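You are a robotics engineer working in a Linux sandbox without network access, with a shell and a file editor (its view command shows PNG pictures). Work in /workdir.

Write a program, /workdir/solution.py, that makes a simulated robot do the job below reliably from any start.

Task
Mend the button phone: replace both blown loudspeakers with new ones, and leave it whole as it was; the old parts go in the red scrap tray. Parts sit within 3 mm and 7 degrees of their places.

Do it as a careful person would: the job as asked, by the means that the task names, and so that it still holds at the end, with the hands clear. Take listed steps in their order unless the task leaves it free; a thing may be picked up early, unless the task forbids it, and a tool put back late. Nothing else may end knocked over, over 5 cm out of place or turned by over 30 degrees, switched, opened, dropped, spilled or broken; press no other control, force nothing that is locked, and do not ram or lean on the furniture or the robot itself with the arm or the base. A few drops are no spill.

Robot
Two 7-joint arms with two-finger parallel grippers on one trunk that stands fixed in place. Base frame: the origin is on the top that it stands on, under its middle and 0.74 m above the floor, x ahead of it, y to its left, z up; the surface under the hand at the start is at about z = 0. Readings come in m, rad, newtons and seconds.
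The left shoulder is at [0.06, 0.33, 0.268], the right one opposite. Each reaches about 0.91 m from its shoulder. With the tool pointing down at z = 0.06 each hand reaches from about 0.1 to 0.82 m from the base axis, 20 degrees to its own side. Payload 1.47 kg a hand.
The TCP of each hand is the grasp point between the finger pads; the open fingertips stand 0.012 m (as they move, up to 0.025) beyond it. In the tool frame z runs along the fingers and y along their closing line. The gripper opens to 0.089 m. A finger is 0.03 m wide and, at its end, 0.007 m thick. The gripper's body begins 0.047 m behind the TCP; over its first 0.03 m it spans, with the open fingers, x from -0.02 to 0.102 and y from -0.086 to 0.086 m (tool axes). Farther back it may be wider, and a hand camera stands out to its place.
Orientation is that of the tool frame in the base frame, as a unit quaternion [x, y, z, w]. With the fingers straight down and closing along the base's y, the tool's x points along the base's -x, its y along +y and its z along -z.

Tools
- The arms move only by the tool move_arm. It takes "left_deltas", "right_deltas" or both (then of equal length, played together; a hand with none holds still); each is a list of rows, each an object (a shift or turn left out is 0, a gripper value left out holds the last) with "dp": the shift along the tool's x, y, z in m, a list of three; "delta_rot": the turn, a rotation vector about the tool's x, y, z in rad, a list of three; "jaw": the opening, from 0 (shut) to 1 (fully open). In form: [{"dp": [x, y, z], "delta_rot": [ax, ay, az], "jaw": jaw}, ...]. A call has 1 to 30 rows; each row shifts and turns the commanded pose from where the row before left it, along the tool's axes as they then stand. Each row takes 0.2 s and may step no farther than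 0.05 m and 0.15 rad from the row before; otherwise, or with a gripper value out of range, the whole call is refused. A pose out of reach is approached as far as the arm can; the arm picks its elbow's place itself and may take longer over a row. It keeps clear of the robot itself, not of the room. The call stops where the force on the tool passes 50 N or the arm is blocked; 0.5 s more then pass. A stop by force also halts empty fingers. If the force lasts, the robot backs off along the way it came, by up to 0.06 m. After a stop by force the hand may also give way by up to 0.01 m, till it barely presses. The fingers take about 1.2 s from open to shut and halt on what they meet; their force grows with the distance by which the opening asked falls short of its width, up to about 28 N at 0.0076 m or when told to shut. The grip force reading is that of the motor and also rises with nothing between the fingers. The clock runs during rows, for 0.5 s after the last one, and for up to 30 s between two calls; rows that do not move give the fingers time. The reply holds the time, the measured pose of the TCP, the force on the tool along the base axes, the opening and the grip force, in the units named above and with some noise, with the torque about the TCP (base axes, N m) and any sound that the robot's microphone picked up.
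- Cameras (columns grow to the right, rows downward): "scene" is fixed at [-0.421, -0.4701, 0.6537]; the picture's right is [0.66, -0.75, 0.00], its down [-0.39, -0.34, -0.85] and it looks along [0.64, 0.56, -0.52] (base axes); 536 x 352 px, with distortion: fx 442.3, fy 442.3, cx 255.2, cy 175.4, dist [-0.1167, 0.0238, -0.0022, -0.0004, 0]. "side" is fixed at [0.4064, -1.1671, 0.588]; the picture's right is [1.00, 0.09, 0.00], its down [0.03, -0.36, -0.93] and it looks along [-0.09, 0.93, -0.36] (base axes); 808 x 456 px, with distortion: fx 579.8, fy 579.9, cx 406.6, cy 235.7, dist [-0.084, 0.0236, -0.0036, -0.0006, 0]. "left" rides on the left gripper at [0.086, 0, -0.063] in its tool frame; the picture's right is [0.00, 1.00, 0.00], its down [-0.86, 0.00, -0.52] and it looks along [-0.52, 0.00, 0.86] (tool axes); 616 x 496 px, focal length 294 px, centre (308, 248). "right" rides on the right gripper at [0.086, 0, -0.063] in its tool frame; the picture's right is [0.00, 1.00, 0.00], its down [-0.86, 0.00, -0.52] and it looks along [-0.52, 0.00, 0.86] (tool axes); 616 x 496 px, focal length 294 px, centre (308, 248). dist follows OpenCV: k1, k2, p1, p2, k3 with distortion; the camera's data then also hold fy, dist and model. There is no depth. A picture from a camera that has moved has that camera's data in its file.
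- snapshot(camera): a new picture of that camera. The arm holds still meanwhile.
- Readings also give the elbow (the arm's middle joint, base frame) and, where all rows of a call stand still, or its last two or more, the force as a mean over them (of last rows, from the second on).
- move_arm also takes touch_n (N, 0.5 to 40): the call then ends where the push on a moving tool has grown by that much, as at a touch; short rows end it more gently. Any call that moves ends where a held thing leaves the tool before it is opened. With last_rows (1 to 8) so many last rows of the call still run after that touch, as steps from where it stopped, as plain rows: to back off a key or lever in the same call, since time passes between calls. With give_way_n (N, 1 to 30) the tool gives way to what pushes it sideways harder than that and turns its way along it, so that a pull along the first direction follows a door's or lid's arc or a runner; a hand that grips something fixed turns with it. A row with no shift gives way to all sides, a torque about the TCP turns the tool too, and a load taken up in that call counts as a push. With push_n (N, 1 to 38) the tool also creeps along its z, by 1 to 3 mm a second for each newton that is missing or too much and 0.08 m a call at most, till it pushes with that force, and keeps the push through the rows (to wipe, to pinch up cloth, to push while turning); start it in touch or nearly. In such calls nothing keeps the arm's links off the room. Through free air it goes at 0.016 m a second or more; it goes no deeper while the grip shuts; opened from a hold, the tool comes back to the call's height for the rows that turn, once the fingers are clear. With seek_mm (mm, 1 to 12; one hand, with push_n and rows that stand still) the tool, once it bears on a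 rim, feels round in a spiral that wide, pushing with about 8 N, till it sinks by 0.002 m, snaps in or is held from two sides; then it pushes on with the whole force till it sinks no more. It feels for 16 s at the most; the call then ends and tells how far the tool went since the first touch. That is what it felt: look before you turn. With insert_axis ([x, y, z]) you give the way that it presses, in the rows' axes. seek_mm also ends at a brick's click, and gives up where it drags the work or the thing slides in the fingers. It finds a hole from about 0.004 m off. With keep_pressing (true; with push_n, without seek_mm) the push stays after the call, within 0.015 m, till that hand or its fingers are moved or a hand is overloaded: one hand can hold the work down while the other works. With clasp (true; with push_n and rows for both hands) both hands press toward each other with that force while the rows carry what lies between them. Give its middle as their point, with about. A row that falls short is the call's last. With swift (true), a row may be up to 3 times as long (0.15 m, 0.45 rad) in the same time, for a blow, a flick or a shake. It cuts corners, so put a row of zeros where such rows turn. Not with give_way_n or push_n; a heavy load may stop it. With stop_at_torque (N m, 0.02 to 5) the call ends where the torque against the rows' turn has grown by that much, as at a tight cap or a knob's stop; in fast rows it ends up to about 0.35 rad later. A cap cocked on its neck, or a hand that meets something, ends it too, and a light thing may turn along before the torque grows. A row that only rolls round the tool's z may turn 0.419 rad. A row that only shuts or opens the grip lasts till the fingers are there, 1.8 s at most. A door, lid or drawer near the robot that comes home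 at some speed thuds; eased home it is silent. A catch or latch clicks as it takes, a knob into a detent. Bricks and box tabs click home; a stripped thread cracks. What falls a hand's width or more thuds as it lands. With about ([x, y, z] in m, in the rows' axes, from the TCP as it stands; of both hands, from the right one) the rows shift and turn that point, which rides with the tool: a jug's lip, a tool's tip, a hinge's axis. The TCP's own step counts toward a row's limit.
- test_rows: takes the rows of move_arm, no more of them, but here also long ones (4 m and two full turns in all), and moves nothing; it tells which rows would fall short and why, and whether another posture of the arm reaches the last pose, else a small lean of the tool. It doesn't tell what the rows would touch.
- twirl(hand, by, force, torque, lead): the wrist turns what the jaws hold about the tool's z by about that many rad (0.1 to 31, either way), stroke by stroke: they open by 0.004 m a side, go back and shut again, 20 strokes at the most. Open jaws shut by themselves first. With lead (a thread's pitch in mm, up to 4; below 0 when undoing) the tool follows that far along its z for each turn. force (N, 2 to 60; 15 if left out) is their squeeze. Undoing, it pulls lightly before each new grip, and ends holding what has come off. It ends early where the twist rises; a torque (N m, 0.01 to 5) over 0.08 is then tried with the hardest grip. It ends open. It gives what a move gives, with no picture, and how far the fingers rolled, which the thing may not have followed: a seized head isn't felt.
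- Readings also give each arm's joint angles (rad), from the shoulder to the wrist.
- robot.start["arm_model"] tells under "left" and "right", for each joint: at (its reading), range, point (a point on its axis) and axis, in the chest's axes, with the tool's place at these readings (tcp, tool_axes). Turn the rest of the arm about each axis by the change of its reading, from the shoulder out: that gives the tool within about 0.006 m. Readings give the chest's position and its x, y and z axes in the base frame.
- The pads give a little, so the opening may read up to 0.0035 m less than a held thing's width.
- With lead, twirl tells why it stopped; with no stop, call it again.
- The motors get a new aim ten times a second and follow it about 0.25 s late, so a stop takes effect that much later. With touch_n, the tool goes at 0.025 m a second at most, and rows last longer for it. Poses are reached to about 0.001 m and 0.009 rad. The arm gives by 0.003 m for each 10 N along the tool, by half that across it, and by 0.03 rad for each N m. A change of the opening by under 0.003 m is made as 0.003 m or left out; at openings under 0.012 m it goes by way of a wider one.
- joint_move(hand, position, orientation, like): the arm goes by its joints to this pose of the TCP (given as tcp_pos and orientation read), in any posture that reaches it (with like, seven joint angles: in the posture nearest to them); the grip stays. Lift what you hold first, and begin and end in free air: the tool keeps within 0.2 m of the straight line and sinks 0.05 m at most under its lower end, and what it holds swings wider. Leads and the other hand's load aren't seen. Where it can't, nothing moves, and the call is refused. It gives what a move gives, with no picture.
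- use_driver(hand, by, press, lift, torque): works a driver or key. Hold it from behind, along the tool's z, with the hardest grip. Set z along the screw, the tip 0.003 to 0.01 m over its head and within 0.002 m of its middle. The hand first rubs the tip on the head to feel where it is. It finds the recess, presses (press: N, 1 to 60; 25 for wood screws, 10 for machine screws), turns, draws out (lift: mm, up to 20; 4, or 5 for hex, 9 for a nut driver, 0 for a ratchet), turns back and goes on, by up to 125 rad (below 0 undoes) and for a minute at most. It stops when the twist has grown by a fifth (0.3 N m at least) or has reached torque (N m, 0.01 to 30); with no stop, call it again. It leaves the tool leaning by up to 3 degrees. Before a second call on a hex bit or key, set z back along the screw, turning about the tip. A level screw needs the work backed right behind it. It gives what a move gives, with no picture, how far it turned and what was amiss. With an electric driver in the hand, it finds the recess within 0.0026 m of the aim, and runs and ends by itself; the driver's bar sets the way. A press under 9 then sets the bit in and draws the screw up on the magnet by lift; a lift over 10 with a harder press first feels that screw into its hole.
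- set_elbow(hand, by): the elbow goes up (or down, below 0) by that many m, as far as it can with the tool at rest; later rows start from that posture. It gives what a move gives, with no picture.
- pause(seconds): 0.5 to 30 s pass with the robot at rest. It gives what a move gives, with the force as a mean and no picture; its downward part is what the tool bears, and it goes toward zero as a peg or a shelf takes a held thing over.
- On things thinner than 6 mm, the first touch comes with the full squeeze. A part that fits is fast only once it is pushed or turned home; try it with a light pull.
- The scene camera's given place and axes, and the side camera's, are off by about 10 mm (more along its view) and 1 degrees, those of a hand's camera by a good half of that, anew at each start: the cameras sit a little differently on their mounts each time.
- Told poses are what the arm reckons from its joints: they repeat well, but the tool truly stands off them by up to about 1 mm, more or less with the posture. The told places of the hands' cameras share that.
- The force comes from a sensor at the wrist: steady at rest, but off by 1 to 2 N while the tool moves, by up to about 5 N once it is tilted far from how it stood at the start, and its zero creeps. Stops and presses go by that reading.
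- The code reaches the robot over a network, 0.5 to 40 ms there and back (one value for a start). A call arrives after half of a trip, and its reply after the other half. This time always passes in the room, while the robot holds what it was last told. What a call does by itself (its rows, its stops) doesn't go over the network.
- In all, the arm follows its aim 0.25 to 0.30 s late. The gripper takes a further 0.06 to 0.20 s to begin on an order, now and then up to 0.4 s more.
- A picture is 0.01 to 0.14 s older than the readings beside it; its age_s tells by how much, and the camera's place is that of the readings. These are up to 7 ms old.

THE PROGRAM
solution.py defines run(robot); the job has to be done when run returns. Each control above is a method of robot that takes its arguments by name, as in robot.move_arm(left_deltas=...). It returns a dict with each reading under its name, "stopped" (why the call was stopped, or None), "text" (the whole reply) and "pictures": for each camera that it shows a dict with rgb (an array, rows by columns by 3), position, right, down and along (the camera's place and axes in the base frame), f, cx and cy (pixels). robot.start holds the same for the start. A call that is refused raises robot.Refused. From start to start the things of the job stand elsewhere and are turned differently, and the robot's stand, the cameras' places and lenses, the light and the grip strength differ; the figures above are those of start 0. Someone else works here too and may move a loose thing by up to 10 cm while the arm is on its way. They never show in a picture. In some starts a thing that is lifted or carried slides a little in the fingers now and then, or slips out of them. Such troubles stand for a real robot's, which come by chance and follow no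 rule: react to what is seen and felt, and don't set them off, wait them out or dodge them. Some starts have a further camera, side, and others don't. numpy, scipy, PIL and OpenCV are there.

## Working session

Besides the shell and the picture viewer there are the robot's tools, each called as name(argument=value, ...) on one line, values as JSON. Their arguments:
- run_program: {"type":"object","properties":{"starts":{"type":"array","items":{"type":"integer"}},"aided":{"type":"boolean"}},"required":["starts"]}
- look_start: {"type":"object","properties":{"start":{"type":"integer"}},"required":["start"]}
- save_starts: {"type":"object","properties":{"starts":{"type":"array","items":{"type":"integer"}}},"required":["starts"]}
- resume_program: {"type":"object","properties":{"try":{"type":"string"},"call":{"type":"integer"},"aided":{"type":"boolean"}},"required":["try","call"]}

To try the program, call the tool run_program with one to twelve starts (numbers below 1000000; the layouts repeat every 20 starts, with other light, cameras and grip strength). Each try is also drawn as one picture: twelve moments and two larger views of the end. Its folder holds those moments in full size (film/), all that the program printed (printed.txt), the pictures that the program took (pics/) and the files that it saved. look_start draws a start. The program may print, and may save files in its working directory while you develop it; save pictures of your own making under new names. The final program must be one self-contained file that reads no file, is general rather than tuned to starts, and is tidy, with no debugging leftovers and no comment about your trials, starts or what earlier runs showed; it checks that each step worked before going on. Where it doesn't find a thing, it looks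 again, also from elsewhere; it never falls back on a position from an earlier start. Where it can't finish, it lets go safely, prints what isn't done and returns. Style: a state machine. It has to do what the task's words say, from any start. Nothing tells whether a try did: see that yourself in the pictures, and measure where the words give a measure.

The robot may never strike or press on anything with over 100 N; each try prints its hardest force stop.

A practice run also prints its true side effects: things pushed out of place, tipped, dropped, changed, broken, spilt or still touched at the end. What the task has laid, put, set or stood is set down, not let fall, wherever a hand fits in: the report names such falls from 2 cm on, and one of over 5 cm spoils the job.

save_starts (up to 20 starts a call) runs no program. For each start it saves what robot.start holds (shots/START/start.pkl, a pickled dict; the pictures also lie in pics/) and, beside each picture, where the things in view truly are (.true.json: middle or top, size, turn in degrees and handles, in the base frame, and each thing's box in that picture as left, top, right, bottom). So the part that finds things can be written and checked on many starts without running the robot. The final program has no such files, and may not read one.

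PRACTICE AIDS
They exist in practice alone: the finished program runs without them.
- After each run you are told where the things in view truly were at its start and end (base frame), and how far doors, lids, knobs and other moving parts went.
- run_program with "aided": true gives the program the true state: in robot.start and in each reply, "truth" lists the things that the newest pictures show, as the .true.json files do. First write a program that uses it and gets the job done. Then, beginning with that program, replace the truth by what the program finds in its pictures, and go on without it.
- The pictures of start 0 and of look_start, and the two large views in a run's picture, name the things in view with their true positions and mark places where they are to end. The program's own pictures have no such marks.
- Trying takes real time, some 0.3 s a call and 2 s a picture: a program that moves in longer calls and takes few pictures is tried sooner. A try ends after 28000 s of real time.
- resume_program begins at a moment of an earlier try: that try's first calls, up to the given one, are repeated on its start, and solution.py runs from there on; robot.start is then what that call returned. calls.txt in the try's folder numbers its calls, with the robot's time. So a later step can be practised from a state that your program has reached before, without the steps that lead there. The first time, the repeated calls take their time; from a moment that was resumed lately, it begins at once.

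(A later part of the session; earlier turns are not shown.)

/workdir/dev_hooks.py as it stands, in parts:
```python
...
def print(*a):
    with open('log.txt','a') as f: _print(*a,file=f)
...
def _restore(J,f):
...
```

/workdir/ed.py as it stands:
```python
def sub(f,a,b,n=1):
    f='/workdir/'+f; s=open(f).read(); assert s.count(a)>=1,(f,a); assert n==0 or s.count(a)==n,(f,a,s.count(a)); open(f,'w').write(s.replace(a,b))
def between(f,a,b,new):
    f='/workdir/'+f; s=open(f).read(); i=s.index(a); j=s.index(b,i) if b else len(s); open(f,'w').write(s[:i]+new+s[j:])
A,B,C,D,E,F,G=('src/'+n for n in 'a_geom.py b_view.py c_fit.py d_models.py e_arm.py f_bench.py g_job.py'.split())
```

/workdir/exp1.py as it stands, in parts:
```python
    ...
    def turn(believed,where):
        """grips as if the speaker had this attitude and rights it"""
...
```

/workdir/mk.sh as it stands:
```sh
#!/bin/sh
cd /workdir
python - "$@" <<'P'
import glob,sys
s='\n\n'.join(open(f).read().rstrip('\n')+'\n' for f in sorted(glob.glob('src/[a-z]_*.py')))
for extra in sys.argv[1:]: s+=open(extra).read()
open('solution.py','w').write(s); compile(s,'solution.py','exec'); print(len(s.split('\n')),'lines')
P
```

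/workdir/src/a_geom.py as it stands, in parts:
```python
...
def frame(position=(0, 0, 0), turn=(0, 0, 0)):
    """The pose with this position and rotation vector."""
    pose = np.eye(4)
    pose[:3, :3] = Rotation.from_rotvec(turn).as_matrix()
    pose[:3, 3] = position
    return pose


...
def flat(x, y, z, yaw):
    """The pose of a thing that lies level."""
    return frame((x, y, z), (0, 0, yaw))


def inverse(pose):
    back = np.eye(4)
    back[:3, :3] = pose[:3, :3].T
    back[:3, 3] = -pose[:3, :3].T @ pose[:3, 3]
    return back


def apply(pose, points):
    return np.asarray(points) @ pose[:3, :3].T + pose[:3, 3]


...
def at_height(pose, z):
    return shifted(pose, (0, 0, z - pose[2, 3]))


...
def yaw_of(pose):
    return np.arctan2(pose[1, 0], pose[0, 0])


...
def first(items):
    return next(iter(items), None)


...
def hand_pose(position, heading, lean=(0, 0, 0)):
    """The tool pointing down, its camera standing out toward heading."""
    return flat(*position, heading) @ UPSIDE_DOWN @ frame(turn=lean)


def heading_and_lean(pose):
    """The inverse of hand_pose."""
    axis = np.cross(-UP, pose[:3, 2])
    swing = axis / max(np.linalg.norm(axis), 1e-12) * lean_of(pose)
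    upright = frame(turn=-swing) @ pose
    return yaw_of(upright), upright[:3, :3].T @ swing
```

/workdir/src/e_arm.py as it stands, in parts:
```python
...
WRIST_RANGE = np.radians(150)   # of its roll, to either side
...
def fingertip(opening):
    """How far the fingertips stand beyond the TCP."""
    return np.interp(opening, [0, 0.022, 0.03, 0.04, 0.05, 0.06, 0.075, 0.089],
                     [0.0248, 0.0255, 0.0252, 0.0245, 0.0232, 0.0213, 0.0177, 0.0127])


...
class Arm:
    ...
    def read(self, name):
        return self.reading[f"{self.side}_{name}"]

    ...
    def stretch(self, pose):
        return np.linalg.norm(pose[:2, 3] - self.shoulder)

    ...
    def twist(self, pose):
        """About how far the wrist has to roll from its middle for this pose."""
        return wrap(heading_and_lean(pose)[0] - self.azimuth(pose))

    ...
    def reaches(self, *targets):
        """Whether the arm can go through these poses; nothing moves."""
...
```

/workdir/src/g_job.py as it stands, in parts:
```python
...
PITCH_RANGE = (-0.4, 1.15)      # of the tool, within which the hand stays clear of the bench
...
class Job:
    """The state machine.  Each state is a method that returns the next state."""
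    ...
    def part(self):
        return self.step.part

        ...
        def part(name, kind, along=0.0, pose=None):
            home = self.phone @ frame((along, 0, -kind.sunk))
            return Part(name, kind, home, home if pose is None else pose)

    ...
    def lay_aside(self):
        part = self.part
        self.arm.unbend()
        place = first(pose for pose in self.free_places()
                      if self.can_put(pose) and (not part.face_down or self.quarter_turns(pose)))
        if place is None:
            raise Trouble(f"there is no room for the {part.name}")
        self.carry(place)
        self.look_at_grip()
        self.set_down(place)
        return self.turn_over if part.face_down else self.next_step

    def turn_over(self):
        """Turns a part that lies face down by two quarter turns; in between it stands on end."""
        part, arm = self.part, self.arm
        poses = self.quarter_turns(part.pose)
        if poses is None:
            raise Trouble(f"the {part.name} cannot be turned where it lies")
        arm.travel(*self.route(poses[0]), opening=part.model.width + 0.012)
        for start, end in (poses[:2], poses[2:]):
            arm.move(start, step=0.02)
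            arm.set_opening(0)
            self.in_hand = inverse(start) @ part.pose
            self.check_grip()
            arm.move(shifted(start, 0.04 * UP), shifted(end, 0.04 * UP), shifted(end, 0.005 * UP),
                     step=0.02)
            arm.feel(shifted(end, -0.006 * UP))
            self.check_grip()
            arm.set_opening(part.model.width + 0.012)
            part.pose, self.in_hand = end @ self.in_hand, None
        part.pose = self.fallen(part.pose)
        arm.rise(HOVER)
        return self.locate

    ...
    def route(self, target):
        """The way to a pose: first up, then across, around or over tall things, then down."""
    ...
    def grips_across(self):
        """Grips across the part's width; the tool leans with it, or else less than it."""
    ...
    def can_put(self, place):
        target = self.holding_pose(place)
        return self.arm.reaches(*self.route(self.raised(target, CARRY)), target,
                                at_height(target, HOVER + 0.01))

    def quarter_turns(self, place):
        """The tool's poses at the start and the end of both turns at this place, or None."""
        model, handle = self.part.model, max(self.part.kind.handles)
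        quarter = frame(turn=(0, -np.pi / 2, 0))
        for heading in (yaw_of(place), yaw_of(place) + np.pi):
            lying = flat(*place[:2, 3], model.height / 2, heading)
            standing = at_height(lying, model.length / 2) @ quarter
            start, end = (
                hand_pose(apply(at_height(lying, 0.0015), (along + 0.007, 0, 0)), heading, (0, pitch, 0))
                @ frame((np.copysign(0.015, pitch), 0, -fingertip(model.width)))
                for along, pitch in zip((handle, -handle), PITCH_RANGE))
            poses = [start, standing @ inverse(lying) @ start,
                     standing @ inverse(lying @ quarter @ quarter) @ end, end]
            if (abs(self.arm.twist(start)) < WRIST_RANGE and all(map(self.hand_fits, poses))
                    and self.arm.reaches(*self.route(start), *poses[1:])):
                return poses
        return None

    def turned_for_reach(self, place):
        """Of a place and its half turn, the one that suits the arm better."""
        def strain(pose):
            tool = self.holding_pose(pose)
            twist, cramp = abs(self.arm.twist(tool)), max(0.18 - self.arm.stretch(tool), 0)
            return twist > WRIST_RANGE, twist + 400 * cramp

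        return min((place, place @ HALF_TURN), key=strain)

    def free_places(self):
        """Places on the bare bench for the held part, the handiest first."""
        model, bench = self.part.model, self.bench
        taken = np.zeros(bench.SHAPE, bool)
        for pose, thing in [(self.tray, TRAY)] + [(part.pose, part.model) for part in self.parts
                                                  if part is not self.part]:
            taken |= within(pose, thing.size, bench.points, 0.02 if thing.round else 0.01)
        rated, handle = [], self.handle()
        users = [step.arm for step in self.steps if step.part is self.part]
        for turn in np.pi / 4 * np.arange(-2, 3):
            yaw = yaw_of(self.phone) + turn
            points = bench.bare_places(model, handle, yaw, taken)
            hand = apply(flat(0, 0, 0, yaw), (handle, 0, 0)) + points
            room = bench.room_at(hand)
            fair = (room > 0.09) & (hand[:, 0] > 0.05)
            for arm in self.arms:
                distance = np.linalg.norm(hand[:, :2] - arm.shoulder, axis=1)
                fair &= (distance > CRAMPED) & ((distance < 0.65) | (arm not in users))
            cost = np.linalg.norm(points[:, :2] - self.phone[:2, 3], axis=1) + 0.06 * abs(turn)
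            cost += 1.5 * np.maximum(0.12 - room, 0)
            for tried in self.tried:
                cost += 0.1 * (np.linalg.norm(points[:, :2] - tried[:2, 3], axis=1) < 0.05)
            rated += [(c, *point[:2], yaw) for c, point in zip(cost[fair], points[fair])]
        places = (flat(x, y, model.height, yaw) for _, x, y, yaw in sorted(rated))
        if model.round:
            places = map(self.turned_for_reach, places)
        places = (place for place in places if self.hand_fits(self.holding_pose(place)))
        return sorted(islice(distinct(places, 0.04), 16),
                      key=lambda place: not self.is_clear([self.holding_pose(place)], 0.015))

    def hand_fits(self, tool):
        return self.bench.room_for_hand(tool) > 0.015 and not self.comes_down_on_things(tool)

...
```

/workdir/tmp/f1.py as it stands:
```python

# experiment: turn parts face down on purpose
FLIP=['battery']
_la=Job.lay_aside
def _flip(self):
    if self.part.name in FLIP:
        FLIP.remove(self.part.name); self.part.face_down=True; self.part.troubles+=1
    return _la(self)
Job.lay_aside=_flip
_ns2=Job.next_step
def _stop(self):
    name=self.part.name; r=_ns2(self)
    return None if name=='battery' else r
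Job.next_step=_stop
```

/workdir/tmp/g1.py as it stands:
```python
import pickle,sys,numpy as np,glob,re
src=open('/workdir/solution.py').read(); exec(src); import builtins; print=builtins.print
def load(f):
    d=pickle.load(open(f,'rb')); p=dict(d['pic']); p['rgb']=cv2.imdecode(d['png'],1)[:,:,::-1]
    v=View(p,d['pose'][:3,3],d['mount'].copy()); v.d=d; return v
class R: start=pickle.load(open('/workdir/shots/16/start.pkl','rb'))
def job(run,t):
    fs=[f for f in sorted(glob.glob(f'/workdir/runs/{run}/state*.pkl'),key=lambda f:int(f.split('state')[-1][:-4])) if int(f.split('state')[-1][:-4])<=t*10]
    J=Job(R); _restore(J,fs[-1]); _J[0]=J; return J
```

View /workdir/runs/037_start10/film.png

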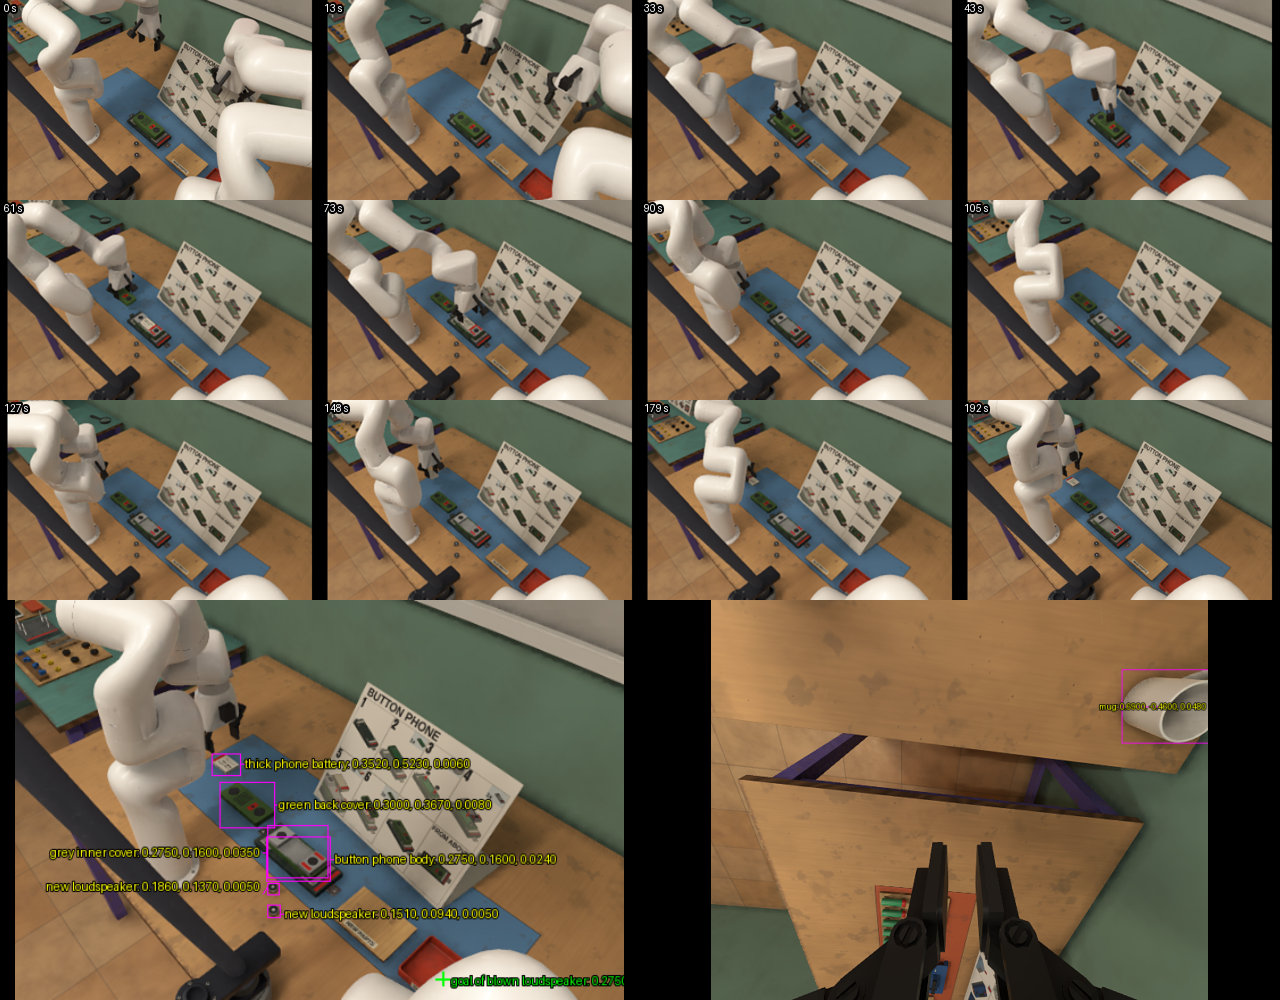

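```bash
cd /workdir; python - <<'EOF'
from ed import *
between(G,'''    def quarter_turns(self''','''    def turned_for_reach''','''    def quarter_turns(self, place):
        """Yields the ways to turn the part over here: the tool's poses before and after each turn."""
        model, handle = self.part.model, max(self.part.kind.handles)
        quarter = frame(turn=(0, -np.pi / 2, 0))
        for heading in (yaw_of(place), yaw_of(place) + np.pi):
            lying = flat(*place[:2, 3], model.height / 2, heading)
            standing = at_height(lying, model.length / 2) @ quarter
            corners = apply(at_height(lying, 0.0015), [(0.007 + handle, 0, 0), (0.007 - handle, 0, 0)])
            start, end = (hand_pose(corner, heading, (0, pitch, 0))
                          @ frame((np.copysign(0.015, pitch), 0, -fingertip(model.width)))
                          for corner, pitch in zip(corners, PITCH_RANGE))
            wrist = end @ frame((0, 0, -0.27))
            if (self.arm.stretch(wrist) > 0.15 and abs(self.arm.twist(start)) < WRIST_RANGE
                    and self.hand_fits(end) and self.hand_fits(start)):
                yield (start, standing @ inverse(lying) @ start,
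                       standing @ inverse(lying @ quarter @ quarter) @ end, end)

    def way_to_turn(self, place):
        return first(poses for poses in self.quarter_turns(place)
                     if self.arm.reaches(*self.route(poses[0]), *poses[1:]))

''')
sub(G,'''        poses = self.quarter_turns(part.pose)
''','''        poses = self.way_to_turn(part.pose)
''')
sub(G,'''if self.can_put(pose) and (not part.face_down or self.quarter_turns(pose)))''','''if (not part.face_down or self.way_to_turn(pose)) and self.can_put(pose))''')
sub(G,'''            places = map(self.turned_for_reach, places)
''','''            places = map(self.turned_for_reach, places)
        if self.part.face_down:
            places = (place for place in islice(places, 0, None, 15) if any(self.quarter_turns(place)))
''')
EOF
./mk.sh dev_hooks.py tmp/f1.py; cat > tmp/t3.py <<'EOF'
exec(open('/workdir/tmp/g1.py').read())
import time
for run in ['037_start0','037_start16','037_start3','037_start10','036_start78','035_start73','031_start46','031_start52','031_start54','031_start57','030_start45','030_start49']:
    fs=sorted(glob.glob(f'/workdir/runs/{run}/state*.pkl'))
    J=Job(R); _restore(J,fs[0]); _J[0]=J; P=J.part; P.face_down=True
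    J.in_hand=inverse(first(J.grips_across()))@P.pose
    t=time.time(); pl=J.free_places()
    print(run,len(pl),round(time.time()-t,1),[(*(p[:2,3]*1e3).round().astype(int).tolist(),round(np.degrees(heading_and_lean(first(J.quarter_turns(p))[0])[0]))) for p in pl[:5]])
EOF
cd tmp; python t3.py; rm -f log.txt
```

```text
1900 lines
037_start0 16 0.6 [(428, 280, -90), (416, 328, -90), (400, 380, -90), (424, -40, 90), (440, 376, -90)]
037_start16 12 0.4 [(432, -84, -135), (420, -36, -180), (432, -160, 90), (472, -56, -135), (472, -96, -135)]
037_start3 10 0.3 [(464, -524, 0), (440, -568, 0), (400, -600, 0), (492, -556, 0), (472, -592, 0)]
037_start10 16 0.4 [(408, 392, -135), (432, 428, -135), (476, 420, -135), (356, 528, -90), (236, 496, -45)]
036_start78 16 0.4 [(332, 376, -90), (304, 432, -90), (348, 420, -90), (252, 460, -90), (296, 472, -90)]
035_start73 12 0.4 [(268, 404, -90), (264, 444, -90), (268, 504, -90), (252, 544, -90), (256, 588, -90)]
031_start46 16 0.4 [(428, 380, -135), (432, 420, -135), (440, 500, -90), (484, 424, -135), (528, 416, -135)]
031_start52 16 0.4 [(268, 432, -90), (312, 436, -90), (284, 480, -90), (332, 476, -90), (232, 488, -90)]
031_start54 16 0.6 [(412, 372, -90), (384, 408, -90), (424, 416, -90), (480, -128, 180), (296, 436, -90)]
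031_start57 16 0.5 [(280, 440, -90), (252, 472, -90), (312, 472, -90), (284, 504, -90), (328, 520, -90)]
030_start45 16 0.5 [(416, 296, -90), (396, 368, -90), (440, 352, -90), (384, 412, -90), (428, 392, -90)]
030_start49 16 0.6 [(260, 432, -90), (300, 440, -90), (244, 472, -90), (288, 480, -90), (336, -68, -180)]
```

```bash
cd /workdir && cat mk.sh && wc -l src/*.py && cat tmp/f1.py && ls runs | tail -5
```

```text
#!/bin/sh
cd /workdir
python - "$@" <<'P'
import glob,sys
s='\n\n'.join(open(f).read().rstrip('\n')+'\n' for f in sorted(glob.glob('src/[a-z]_*.py')))
for extra in sys.argv[1:]: s+=open(extra).read()
open('solution.py','w').write(s); compile(s,'solution.py','exec'); print(len(s.split('\n')),'lines')
P
  152 src/a_geom.py
  125 src/b_view.py
   88 src/c_fit.py
  270 src/d_models.py
  214 src/e_arm.py
   69 src/f_bench.py
  847 src/g_job.py
 1765 total

# experiment: turn parts face down on purpose
FLIP=['battery']
_la=Job.lay_aside
def _flip(self):
    if self.part.name in FLIP:
        FLIP.remove(self.part.name); self.part.face_down=True; self.part.troubles+=1
    return _la(self)
Job.lay_aside=_flip
_ns2=Job.next_step
def _stop(self):
    name=self.part.name; r=_ns2(self)
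    return None if name=='battery' else r
Job.next_step=_stop
036_start78
037_start0
037_start10
037_start16
037_start3
```

```bash
cd /workdir && cat src/g_job.py
```

```text
# ---------------------------------------------------------------- the job

ASIDE, SCRAP, HOME, CHECK = "lay aside", "scrap", "fit", "check"
HOVER = 0.105                   # height of the TCP at which the fingers are above all parts
CARRY = 0.048                   # height of the underside of a carried part
CLOSED_TOP, TRAY_FLOOR, TRAY_WALL = 0.0457, 0.004, 0.004
GROUNDS = (0, 0.008, 0.016, 0.028, 0.042)   # bench, spares board, jig, circuit board, inner cover
LOOKOUTS = ((0.29, 0.18), (0.38, 0.05), (0.24, 0.02), (0.36, 0.32))     # on either side
LOOKOUT_HEIGHT = 0.45
PATIENCE = 11                   # troubles with one part before the job is given up
PRESSES = (24, 32, 40)          # forces with which a cover is pressed, one after the other
# A loudspeaker is gripped with this pitch of the tool, and this far off the middle of the fingers.
GRIP_STYLES = ((0, 0), (0, 0.008), (0, -0.008), (0.25, 0), (-0.25, 0))
FACE_DOWN_STYLES = ((-0.25, 0.006),)
TIPPING = 0.9                   # from below this tilt a loudspeaker falls onto its back
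PITCH_RANGE = (-0.4, 1.15)      # of the tool, within which the hand stays clear of the bench
# Offsets at which a part is offered to its place, the smallest first.
PROBES = 0.0008 * np.array(sorted(
    [(0, 0)] + [(x, y) for x in range(-3, 4) for y in range(-2, 3) if x * x + 2 * y * y < 10],
    key=lambda offset: np.hypot(offset[0], 1.2 * offset[1])))
# The ground under the fingertips when they stand open around a loudspeaker.
FINGERPRINTS = np.vstack([rectangle((-0.016, 0.016), span, 0.002)
                          for span in ((0.017, 0.027), (-0.027, -0.017))])
DETOURS = [distance * toward(bearing)
           for distance in (0.04, 0.08) for bearing in np.radians(np.arange(0, 360, 45))]


@dataclass(frozen=True)
class Kind:
    """How a kind of part is gripped and fitted."""
    model: Model
    sunk: float             # its top in the phone, below the top of the closed phone
    bite: float             # how far the fingertips reach below its top
    rim: float              # how much too high it may stand when it misses its place
    slack: float            # how much too high it may stand when it has found its place
    handles: tuple = (0,)   # where along its length it can be gripped, the best first
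    catch: float = None     # where it is pressed to snap in, below its top
    back: Model = None      # how it looks when it has fallen on its face


COVER = Kind(BACK_COVER, sunk=0.0, bite=0.011, rim=0.011, slack=0.003,
             handles=(0, 0.035, -0.035), catch=0.0)
INNER = Kind(INNER_COVER, sunk=0.0036, bite=0.0085, rim=0.01, slack=0.0028,
             handles=(SEAT, -SEAT), catch=0.011)
CELL = Kind(BATTERY, sunk=0.0038, bite=0.007, rim=0.011, slack=0.0013,
            handles=(0, 0.015, -0.015), back=BATTERY_BACK)
NEW = Kind(NEW_SPEAKER, sunk=0.0077, bite=0.0058, rim=0.0031, slack=0.0011)
BLOWN = replace(NEW, model=BLOWN_SPEAKER)


@dataclass(eq=False)
class Part:
    name: str
    kind: Kind
    home: np.ndarray        # its place in the phone
    pose: np.ndarray        # where it was last seen or put
    troubles: int = 0
    face_down: bool = False     # its pose is then that of its back

    @property
    def model(self):
        return self.kind.back if self.face_down else self.kind.model

    @property
    def at_home(self):
        return gap(self.pose, self.home)[0] < 0.004

    def seated(self, slack):
        """Whether it lies in its place, at most slack too high at any point."""
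        off = inverse(self.home) @ self.pose
        rise = off[2, 3] + max(tilt_of(off) - 0.01, 0) * self.model.length
        return np.linalg.norm(off[:2, 3]) < 0.0015 and rise < slack


@dataclass
class Step:
    goal: str
    part: Part
    arm: Arm
    failed: list = field(default_factory=list)      # grips that came to nothing


class Job:
    """The state machine.  Each state is a method that returns the next state."""

    def __init__(self, robot):
        self.robot = robot
        self.arms = [Arm(robot, "left"), Arm(robot, "right")]
        self.main = self.arm = None     # the arm that works on the phone; the one now at work
        self.phone = self.tray = self.bench = None
        self.parts, self.steps, self.troubles = [], [], 0
        self.in_hand = None             # pose of the held part in the tool frame
        self.tried = []                 # places at which the hand has set something down, or tried to
        self.view = None

    def run(self):
        state = self.survey
        while state:
            try:
                state = state()
            except (Trouble, self.robot.Refused) as trouble:
                print(f"trouble: {trouble}")
                state = self.after_trouble()

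    @property
    def step(self):
        return self.steps[0]

    @property
    def part(self):
        return self.step.part

    # ------------------------------------------------------------ states

    def survey(self):
        """Finds the phone, the tray and the new loudspeakers from above."""
        self.arm, views, speakers = None, [], []
        for arm in self.arms:
            arm.rise(HIGH)
        for arm in sorted(self.arms, key=lambda arm: arm.sign * arm.aim[1, 3]):
            self.go_to_lookout(arm, LOOKOUTS[0])
        for lookout in LOOKOUTS:
            for arm in self.arms:
                if lookout != LOOKOUTS[0]:
                    self.take_over(arm)
                    self.go_to_lookout(arm, lookout)
                for view in arm.looks_past_fingers():
                    views.append(view)
                    if self.phone is None:
                        self.phone = first(BACK_COVER.find(view, view.camera, 0.45, [CLOSED_TOP]))
                    if self.tray is None:
                        self.tray = first(TRAY.find(view, view.camera, 0.45, [TRAY.height]))
                    if len(speakers) < 2:
                        speakers = list(distinct(speakers + spare_speakers(view), 0.035))
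            if self.phone is not None and self.tray is not None and len(speakers) >= 2:
                self.main = self.arms[0] if self.phone[1, 3] > 0 else self.arms[1]
                return partial(self.plan, views, speakers[:2])
        raise Trouble("the phone, the tray or a new loudspeaker is not to be seen")

    def plan(self, views, speakers):
        """Measures the phone, maps the bench, and lists the steps."""
        self.bench = Bench(views, self.phone)
        self.take_over(self.main)
        self.phone = self.calibrate(BACK_COVER, at_height(self.phone, CLOSED_TOP))
        self.bench = Bench(views, self.phone)       # anew, now that the camera is measured

        def part(name, kind, along=0.0, pose=None):
            home = self.phone @ frame((along, 0, -kind.sunk))
            return Part(name, kind, home, home if pose is None else pose)

        layers = [part("back cover", COVER), part("battery", CELL), part("inner cover", INNER)]
        blown = [part("blown loudspeaker", BLOWN, along) for along in (SEAT, -SEAT)]
        new = [part("new loudspeaker", NEW, along, pose)
               for along, pose in zip((SEAT, -SEAT), speakers)]
        self.parts = layers + blown + new
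        self.steps = [Step(goal, part, self.main)
                      for goal, parts in ((ASIDE, layers), (SCRAP, blown), (HOME, new + layers[::-1]))
                      for part in parts]
        return self.locate

    def locate(self):
        """Looks at the part from close above, and seeks it if it has gone."""
        step, part = self.step, self.part
        self.take_over(step.arm)
        if part.troubles > 2:
            self.arm.swing(self.arm.handy)
        self.arm.unbend()
        for gauge in sorted(self.parts[:3], key=lambda gauge: self.arm.stretch(gauge.pose)):
            if not self.arm.calibrated and gauge is not part:
                with suppress(Trouble):
                    self.calibrate(gauge.model, gauge.pose)
        for _ in range(5):
            above = first(pose for pose in self.grips() if self.can_grip(pose))
            if above is None:
                return self.change_hands
            expected = part.pose
            step.failed.append(above)
            self.hover(expected, heading_and_lean(above))
            seen = self.recognise(part, self.view)
            if seen is None:
                part.pose = self.seek(part)
                continue
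            step.failed.pop()
            part.pose = seen
            if part.face_down and step.goal != ASIDE:
                self.steps.insert(0, Step(ASIDE, part, self.arm))
                raise Trouble(f"the {part.name} lies face down")
            if self.goal_is_met():
                return self.next_step
            if step.goal == CHECK:
                step.goal = HOME
                raise Trouble(f"the {part.name} has been knocked out of its place")
            if apart(seen, expected) < 0.025 and seen[:3, 2] @ expected[:3, 2] > 0.95:
                return self.grip
        raise Trouble(f"the {part.name} is not where it seemed to be")

    def change_hands(self):
        """Leaves to the other arm what this one cannot reach."""
        step, other = self.step, self.other(self.arm)
        if step.goal in (HOME, CHECK):
            self.steps.insert(0, Step(ASIDE, step.part, other))
        else:
            step.arm = other
            if self.in_hand is not None:
                self.steps.insert(0, Step(ASIDE, step.part, self.arm))
        raise Trouble(f"the {self.arm.side} hand cannot {step.goal} the {step.part.name}")

    def grip(self):
        """Takes the part and lifts it."""
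        part, arm = self.part, self.arm
        grip = first(pose for pose in self.grips(self.view) if self.can_grip(pose))
        if grip is None:
            return self.change_hands
        self.step.failed.append(grip)
        arm.move(at_height(grip, max(HOVER, grip[2, 3] + 0.03)),
                 shifted(grip, (part.kind.bite + 0.014) * UP), opening=part.model.width + 0.012)
        if arm.feel(grip, force=4, step=0.003):
            least_bite = -0.002 if part.kind is BLOWN or tilt_of(part.pose) > 0.2 else 0.0015
            if part.kind.bite - (arm.pose[2, 3] - grip[2, 3]) < least_bite:
                raise Trouble(f"the fingers met something beside the {part.name}")
            arm.move(shifted(arm.aim, 0.001 * UP))
        arm.set_opening(0)
        if not self.fingers_on(part):
            arm.set_opening(part.model.width + 0.012)
            raise Trouble(f"the fingers missed the {part.name}")
        self.step.failed.pop()
        self.in_hand = self.centred(part, inverse(arm.pose) @ part.pose)
        arm.move(shifted(arm.aim, 0.016 * UP), step=0.004)
        self.lift()
        return self.deliver

    def deliver(self):
        return {ASIDE: self.lay_aside, SCRAP: self.scrap, HOME: self.insert}[self.step.goal]

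    def lay_aside(self):
        part = self.part
        self.arm.unbend()
        place = first(pose for pose in self.free_places()
                      if (not part.face_down or self.way_to_turn(pose)) and self.can_put(pose))
        if place is None:
            raise Trouble(f"there is no room for the {part.name}")
        self.carry(place)
        self.look_at_grip()
        self.set_down(place)
        return self.turn_over if part.face_down else self.next_step

    def turn_over(self):
        """Turns a part that lies face down by two quarter turns; in between it stands on end."""
        part, arm = self.part, self.arm
        poses = self.way_to_turn(part.pose)
        if poses is None:
            raise Trouble(f"the {part.name} cannot be turned where it lies")
        arm.travel(*self.route(poses[0]), opening=part.model.width + 0.012)
        for start, end in (poses[:2], poses[2:]):
            arm.move(start, step=0.02)
            arm.set_opening(0)
            self.in_hand = inverse(start) @ part.pose
            self.check_grip()
            arm.move(shifted(start, 0.04 * UP), shifted(end, 0.04 * UP), shifted(end, 0.005 * UP),
                     step=0.02)
            arm.feel(shifted(end, -0.006 * UP))
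            self.check_grip()
            arm.set_opening(part.model.width + 0.012)
            part.pose, self.in_hand = end @ self.in_hand, None
        part.pose = self.fallen(part.pose)
        arm.rise(HOVER)
        return self.locate

    def scrap(self):
        """Sets the part down in the tray, and sees that it lies there."""
        self.arm.unbend()
        tray_is_found = False
        for _ in range(5):
            place = first(pose for pose in self.tray_places() if self.can_put(pose))
            if place is None:
                return self.change_hands
            if tray_is_found:
                self.set_down(place)
                if not lies_in_tray(self.arm.look(), place):
                    raise Trouble(f"the {self.part.name} does not lie in the tray")
                return self.next_step
            self.carry(place)
            tray_is_found = self.find_tray() < 0.02
        raise Trouble("the tray is not where it seemed to be")

    def insert(self):
        """Lowers the part into its place by feel, and lets go."""
        part, arm = self.part, self.arm
        home = self.turned_for_reach(part.home) if part.model.round else part.home
        self.check_squareness()
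        self.carry(home)
        for count, offset in enumerate(PROBES):
            if count % 6 == 0:
                self.look_at_grip()
                self.check_squareness()
                if part.model.round:
                    self.feel_depth(home)
            target = home @ frame((*offset, 0)) @ inverse(self.in_hand)
            clear = shifted(target, (part.kind.rim + 0.002) * UP)
            arm.move(clear, step=0.01)
            met = arm.feel(shifted(target, -0.004 * UP))
            self.check_grip()
            if met and (arm.pose @ self.in_hand)[2, 3] - home[2, 3] < part.kind.slack:
                part.pose = part.home
                self.let_go()
                return self.inspect if part.kind.catch is None else self.press
            arm.move(clear, step=0.01)
        raise Trouble(f"the {part.name} does not go into its place")

    def press(self):
        """Presses a cover in its middle with the fingertips till it snaps in."""
        part, arm = self.part, self.arm
        if not self.lies_at_home(part.kind.slack):
            raise Trouble(f"the {part.name} lies askew on the phone")
        down = hand_pose(part.home[:3, 3], heading_and_lean(arm.aim)[0])
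        down = shifted(down, (fingertip(0.02) - part.kind.catch) * UP)
        arm.move(shifted(down, 0.03 * UP), shifted(down, 0.007 * UP), opening=0.02, rest=3)
        for force in PRESSES:
            arm.feel(shifted(down, -0.02 * UP), force, step=0.0008)
            snapped = arm.heard("snap")
            if snapped:
                break
        with suppress(Trouble):     # the relief of the fingers can be mistaken for a slip
            arm.move(shifted(down, 0.02 * UP), step=0.01)
< truncated lines 325-564 >
...rner, pitch in zip(corners, PITCH_RANGE))
            wrist = end @ frame((0, 0, -0.27))
            if (self.arm.stretch(wrist) > 0.15 and abs(self.arm.twist(start)) < WRIST_RANGE
                    and self.hand_fits(end) and self.hand_fits(start)):
                yield (start, standing @ inverse(lying) @ start,
                       standing @ inverse(lying @ quarter @ quarter) @ end, end)

    def way_to_turn(self, place):
        return first(poses for poses in self.quarter_turns(place)
                     if self.arm.reaches(*self.route(poses[0]), *poses[1:]))

    def turned_for_reach(self, place):
        """Of a place and its half turn, the one that suits the arm better."""
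        def strain(pose):
            tool = self.holding_pose(pose)
            twist, cramp = abs(self.arm.twist(tool)), max(0.18 - self.arm.stretch(tool), 0)
            return twist > WRIST_RANGE, twist + 400 * cramp

        return min((place, place @ HALF_TURN), key=strain)

    def free_places(self):
        """Places on the bare bench for the held part, the handiest first."""
        model, bench = self.part.model, self.bench
        taken = np.zeros(bench.SHAPE, bool)
        for pose, thing in [(self.tray, TRAY)] + [(part.pose, part.model) for part in self.parts
                                                  if part is not self.part]:
            taken |= within(pose, thing.size, bench.points, 0.02 if thing.round else 0.01)
        rated, handle = [], self.handle()
        users = [step.arm for step in self.steps if step.part is self.part]
        for turn in np.pi / 4 * np.arange(-2, 3):
            yaw = yaw_of(self.phone) + turn
            points = bench.bare_places(model, handle, yaw, taken)
            hand = apply(flat(0, 0, 0, yaw), (handle, 0, 0)) + points
            room = bench.room_at(hand)
            fair = (room > 0.09) & (hand[:, 0] > 0.05)
            for arm in self.arms:
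                distance = np.linalg.norm(hand[:, :2] - arm.shoulder, axis=1)
                fair &= (distance > CRAMPED) & ((distance < 0.65) | (arm not in users))
            cost = np.linalg.norm(points[:, :2] - self.phone[:2, 3], axis=1) + 0.06 * abs(turn)
            cost += 1.5 * np.maximum(0.12 - room, 0)
            for tried in self.tried:
                cost += 0.1 * (np.linalg.norm(points[:, :2] - tried[:2, 3], axis=1) < 0.05)
            rated += [(c, *point[:2], yaw) for c, point in zip(cost[fair], points[fair])]
        places = (flat(x, y, model.height, yaw) for _, x, y, yaw in sorted(rated))
        if model.round:
            places = map(self.turned_for_reach, places)
        if self.part.face_down:
            places = (place for place in islice(places, 0, None, 15) if any(self.quarter_turns(place)))
        places = (place for place in places if self.hand_fits(self.holding_pose(place)))
        return sorted(islice(distinct(places, 0.04), 16),
                      key=lambda place: not self.is_clear([self.holding_pose(place)], 0.015))

    def hand_fits(self, tool):
        return self.bench.room_for_hand(tool) > 0.015 and not self.comes_down_on_things(tool)

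    def comes_down_on_things(self, tool):
        """Whether a leaning hand, or the wrist behind it, would meet the phone or the tray."""
        points, margin = apply(tool, HAND), 0.1 * np.sin(lean_of(tool)) ** 2
        return any(within(pose, size, points[points[:, 2] < top + margin], margin / 2).any()
                   for pose, size, top in ((self.phone, JIG, CLOSED_TOP),
                                           (self.tray, TRAY.size, TRAY.height)))

    def tray_places(self):
        """Places on the tray's floor for the held loudspeaker; near and roomy ones come first."""
        model, rated = self.part.model, []
        floor = at_height(self.tray, TRAY_FLOOR + model.height)
        walls = np.array(TRAY.size[:2]) / 2 - TRAY_WALL
        others = [part.pose for part in self.parts if part.kind is BLOWN and part is not self.part]
        for x, y, turn in product(range(-4, 5), range(-3, 4), range(4)):
            place = self.turned_for_reach(floor @ flat(0.008 * x, 0.007 * y, 0, turn * np.pi / 4))
            tool = self.holding_pose(place)
            prints = apply(tool @ frame((0, 0, fingertip(model.width))), FINGERPRINTS)
            room = (walls - abs(apply(inverse(floor), prints)[:, :2])).min()
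            for other in others:
                from_fingers = np.linalg.norm(prints[:, :2] - other[:2, 3], axis=1).min()
                room = min(room, from_fingers - model.width / 2, apart(place, other) - model.width)
            cost = self.arm.stretch(place) + 0.01 * abs(self.arm.twist(tool))
            cost += 0.05 * sum(apart(place, tried) < 0.01 for tried in self.tried)
            if room > 0.005:
                rated.append((cost + 10 * max(0.012 - room, 0), place))
        return [place for _, place in sorted(rated, key=lambda pair: pair[0])][:100]

    # ------------------------------------------------------------ looking and feeling

    def calibrate(self, model, spot):
        """Measures how the camera sits on the hand by views of a level part; returns its pose."""
        arm, views, poses = self.arm, [], []
        heading = min((yaw_of(spot), yaw_of(spot) + np.pi),
                      key=lambda heading: abs(wrap(heading - arm.azimuth(spot))))
        inward = np.copysign(1.1, wrap(heading - arm.azimuth(spot)))
        for along, roll, pitch in ((0, 0, 0), (0, inward, 0), (0, inward, 0.45), (0, -inward, 0),
                                   (0.03, 0, 0), (-0.03, 0, 0)):
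            target = hand_pose(spot[:3, 3], heading + roll, (0, pitch, 0))
            target = target @ frame((along, 0, -0.075))
            if abs(arm.twist(target)) > WRIST_RANGE or not self.can_grip(target):
                continue
            arm.travel(*self.route(target), opening=FULL_OPENING, rest=1)
            view = arm.look()
            near = [flat(0, 0, 0, yaw_of(spot) + turn) for turn in (-0.07, 0, 0.07)]
            heights = [spot[2, 3] + 0.007 * step for step in range(-2, 3)]
            pose = first(model.find(view, spot, 0.05, heights, near))
            if pose is not None:
                views.append(view)
                poses.append(pose)
                spot = flat(*pose[:2, 3], spot[2, 3], yaw_of(pose))
        if len(views) < 4:
            raise Trouble("the camera could not be measured")
        arm.calibrated = True
        return levelled(fit_mount(model, spot, views, poses))

    def recognise(self, part, view, span=0.13):
        """The part's pose if the view shows it within span of where it was, or None."""
        if part.kind is BLOWN and part.at_home and not part.troubles:
            return part.home
        model, from_afar = part.kind.model, view.camera[2, 3] > 0.25
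        tops = [ground + model.height for ground in GROUNDS]
        found = [] if part.kind is BLOWN else model.confirm(view, [part.pose])
        found = found or model.find(view, part.pose, span, tops[::3] if from_afar else tops)
        part.face_down = bool(part.kind.back and part.troubles and not found)
        if part.face_down:
            found = part.model.find(view, part.pose, span, tops[:3])
        elif part.kind is BLOWN:
            found = [view.along_sight(pose, self.fallen(view.along_sight(pose, tops[3]))[2, 3])
                     for pose in found]
        elif part.kind is NEW:
            found = [view.settled(pose, tops) for pose in found
                     if not from_afar or amid_bench(view, pose) or self.over_jig(pose)]
            if part.troubles:
                tumbled = [pose for pose in TUMBLED_SPEAKER.find(view, part.pose, span)
                           if not self.over_jig(pose)]      # whose bolts look alike
                found = list(distinct(tumbled + found, 0.015))
        twins = [other.pose for other in self.parts if other.kind is part.kind and other is not part]
        found = [pose for pose in found if self.bench.room_at(pose[None, :3, 3]) > 0
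                 and all(apart(view.along_sight(pose, twin[2, 3]), twin) > 0.015 for twin in twins)]
        return min(found, key=lambda pose: apart(pose, part.pose), default=None)

    def over_jig(self, pose):
        return any(within(self.phone, size, pose[:3, 3]) for size in JIG_PIECES)

    def fallen(self, pose):
        """Where the part would lie if it fell straight down from this pose."""
        on_phone = within(self.phone, BACK_COVER.size, pose[:3, 3])
        return at_height(levelled(pose), GROUNDS[3 if on_phone else 0] + self.part.model.height)

    def overviews(self):
        """Yields views from above: first from over the hand's place, then from the lookouts."""
        arm = self.arm
        for height in (0.2, 0.33):
            above = at_height(arm.aim, height)
            if arm.reaches(above):
                arm.move(above, rest=1)
                yield arm.look()
        for x, y in LOOKOUTS:
            for side in (1, -1):
                with suppress(self.robot.Refused):
                    self.go_to_lookout(arm, (x, side * min(y, 0.15)))
                    yield arm.look()

    def seek(self, part):
        for view in self.overviews():
            pose = self.recognise(part, view, 0.25 if part.kind is BLOWN else 0.6)
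            if pose is not None:
                return pose
        raise Trouble(f"the {part.name} is not to be seen")

    def find_tray(self):
        """Looks where the tray stands now, with what lies in it; returns how far it has shifted."""
        for view in chain([self.arm.look()], self.overviews()):
            pose = first(TRAY.find(view, self.tray, 0.15))
            if pose is not None:
                distance = apart(pose, self.tray)
                for part in self.parts:
                    if distance > 0.02 and within(self.tray, TRAY.size, part.pose[:3, 3]):
                        part.pose = shifted(part.pose, (pose - self.tray)[:3, 3])
                self.tray = pose
                return distance
        raise Trouble("the tray is not to be seen")

    def goal_is_met(self):
        """Whether the part, as it has just been seen, needs no handling in this step."""
        goal, part = self.step.goal, self.part
        if goal == SCRAP:
            return lies_in_tray(self.view, part.pose)
        if goal == ASIDE and self.arm is self.main and not part.face_down:
            return tilt_of(part.pose) < 0.05 and abs(part.pose[2, 3] - part.model.height) < 0.003
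        return goal == CHECK and part.seated(0.0015)

    def lies_at_home(self, slack):
        """Looks whether the part is seated in its place."""
        part = self.part
        self.hover(part.home, (heading_and_lean(self.arm.aim)[0], (0, 0, 0)))
        pose = first(part.model.confirm(self.view, [part.home]))
        if pose is not None:
            part.pose = self.view.settled(pose, [part.home[2, 3]]) if part.model.round else pose
        return pose is not None and part.seated(slack)

    def fingers_on(self, part):
        thinnest = part.model.height if part.kind is BLOWN else part.model.width
        return thinnest - 0.004 < self.arm.opening < part.model.width + 0.004

    def check_grip(self):
        if not self.fingers_on(self.part):
            raise Trouble(f"the {self.part.name} has slipped out")

    def check_squareness(self):
        if lean_of(self.in_hand) > 0.15 or self.depth_of_bite() < 0.003:
            raise Trouble(f"the {self.part.name} sits badly between the fingers")

    @staticmethod
    def centred(part, in_hand):
        """The pose in the hand after the fingers have squared the part between them."""
        held = UPSIDE_DOWN @ in_hand
        pitch = np.arctan2(held[0, 2], held[2, 2])
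        turn = 0 if part.model.round or held[0, 0] > 0 else np.pi
        return UPSIDE_DOWN @ frame((held[0, 3], 0, held[2, 3]), (0, pitch, 0)) @ flat(0, 0, 0, turn)

    def handle(self):
        """Where along its length the held part is gripped."""
        return apply(inverse(self.in_hand), (0, 0, fingertip(self.arm.opening)))[0]

    def depth_of_bite(self):
        return fingertip(self.arm.opening) - apply(self.in_hand, (self.handle(), 0, 0))[2]

    def feel_depth(self, home):
        """Sets the held loudspeaker on the ring around its seat, which tells how deep it hangs."""
        arm = self.arm
        target = home @ frame((0, 0.003, self.part.kind.rim)) @ inverse(self.in_hand)
        arm.move(shifted(target, 0.004 * UP), step=0.01)
        met = arm.feel(shifted(target, -0.006 * UP))
        self.check_grip()
        if not met:
            raise Trouble(f"the {self.part.name} does not meet the ring around its seat")
        sight = (self.in_hand - arm.mount)[:3, 3]
        self.in_hand = shifted(self.in_hand, sight * (arm.pose - target)[2, 3] / sight[2])
        arm.move(shifted(arm.aim, 0.002 * UP))

    def look_at_grip(self):
        """Measures how the held part sits between the fingers."""
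        if self.part.kind is BLOWN or lean_of(self.in_hand) > TIPPING:
            return
        model, view = self.part.model, self.arm.look()
        held = view.tool @ self.in_hand
        pose = first(model.confirm(view, [held], GRIPPED, shown=0.8))
        if pose is None:
            handle = frame((self.handle(), 0, 0))
            guesses = [held @ handle @ frame((x, 0, z), (0, pitch, 0)) @ inverse(handle)
                       for x in np.arange(-0.009, 0.01, 0.003) for z in (0, -0.003)
                       for pitch in (0, -0.15, 0.15)]
            pose = first(model.confirm(view, guesses, GRIPPED, shown=0.7))
        if pose is not None:
            self.in_hand = inverse(view.tool) @ pose


def righting(held):
    """How to pitch the tool so that a held loudspeaker tips toward its back; and the tilt then left."""
    tilt = np.arctan2(held[0, 2], -held[2, 2])
    if tilt < -2.2:
        tilt += 2 * np.pi
    pitch = np.clip(tilt - 0.7 * np.sign(tilt), *PITCH_RANGE) if abs(tilt) > TIPPING else 0
    return pitch, abs(tilt - pitch)


def on_same_ground(view, foot, points):
    """Whether the points lie on the bare patch on which a loudspeaker stands."""
    around = view.shows(bare_patches, foot + circle(0.024))
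    return view.shows(bare_patches, points) == 1 + np.bincount(around, minlength=2)[1:].argmax()


def lies_in_tray(view, pose):
    """Whether the view shows something at this pose, with the tray's red around it."""
    inside, around = (view.shows(is_red, apply(pose, circle(radius))).mean()
                      for radius in (0.004, 0.02))
    return inside < 0.7 and around > 0.5


def spare_speakers(view):
    """The new loudspeakers that a view from high above shows on the bench or the spares board."""
    poses = NEW_SPEAKER.find(view, view.camera, 0.45, [NEW_SPEAKER.height])
    return [view.along_sight(pose, NEW_SPEAKER.height + GROUNDS[1] / 2)
            for pose in poses if amid_bench(view, pose)]


def run(robot):
    Job(robot).run()
```

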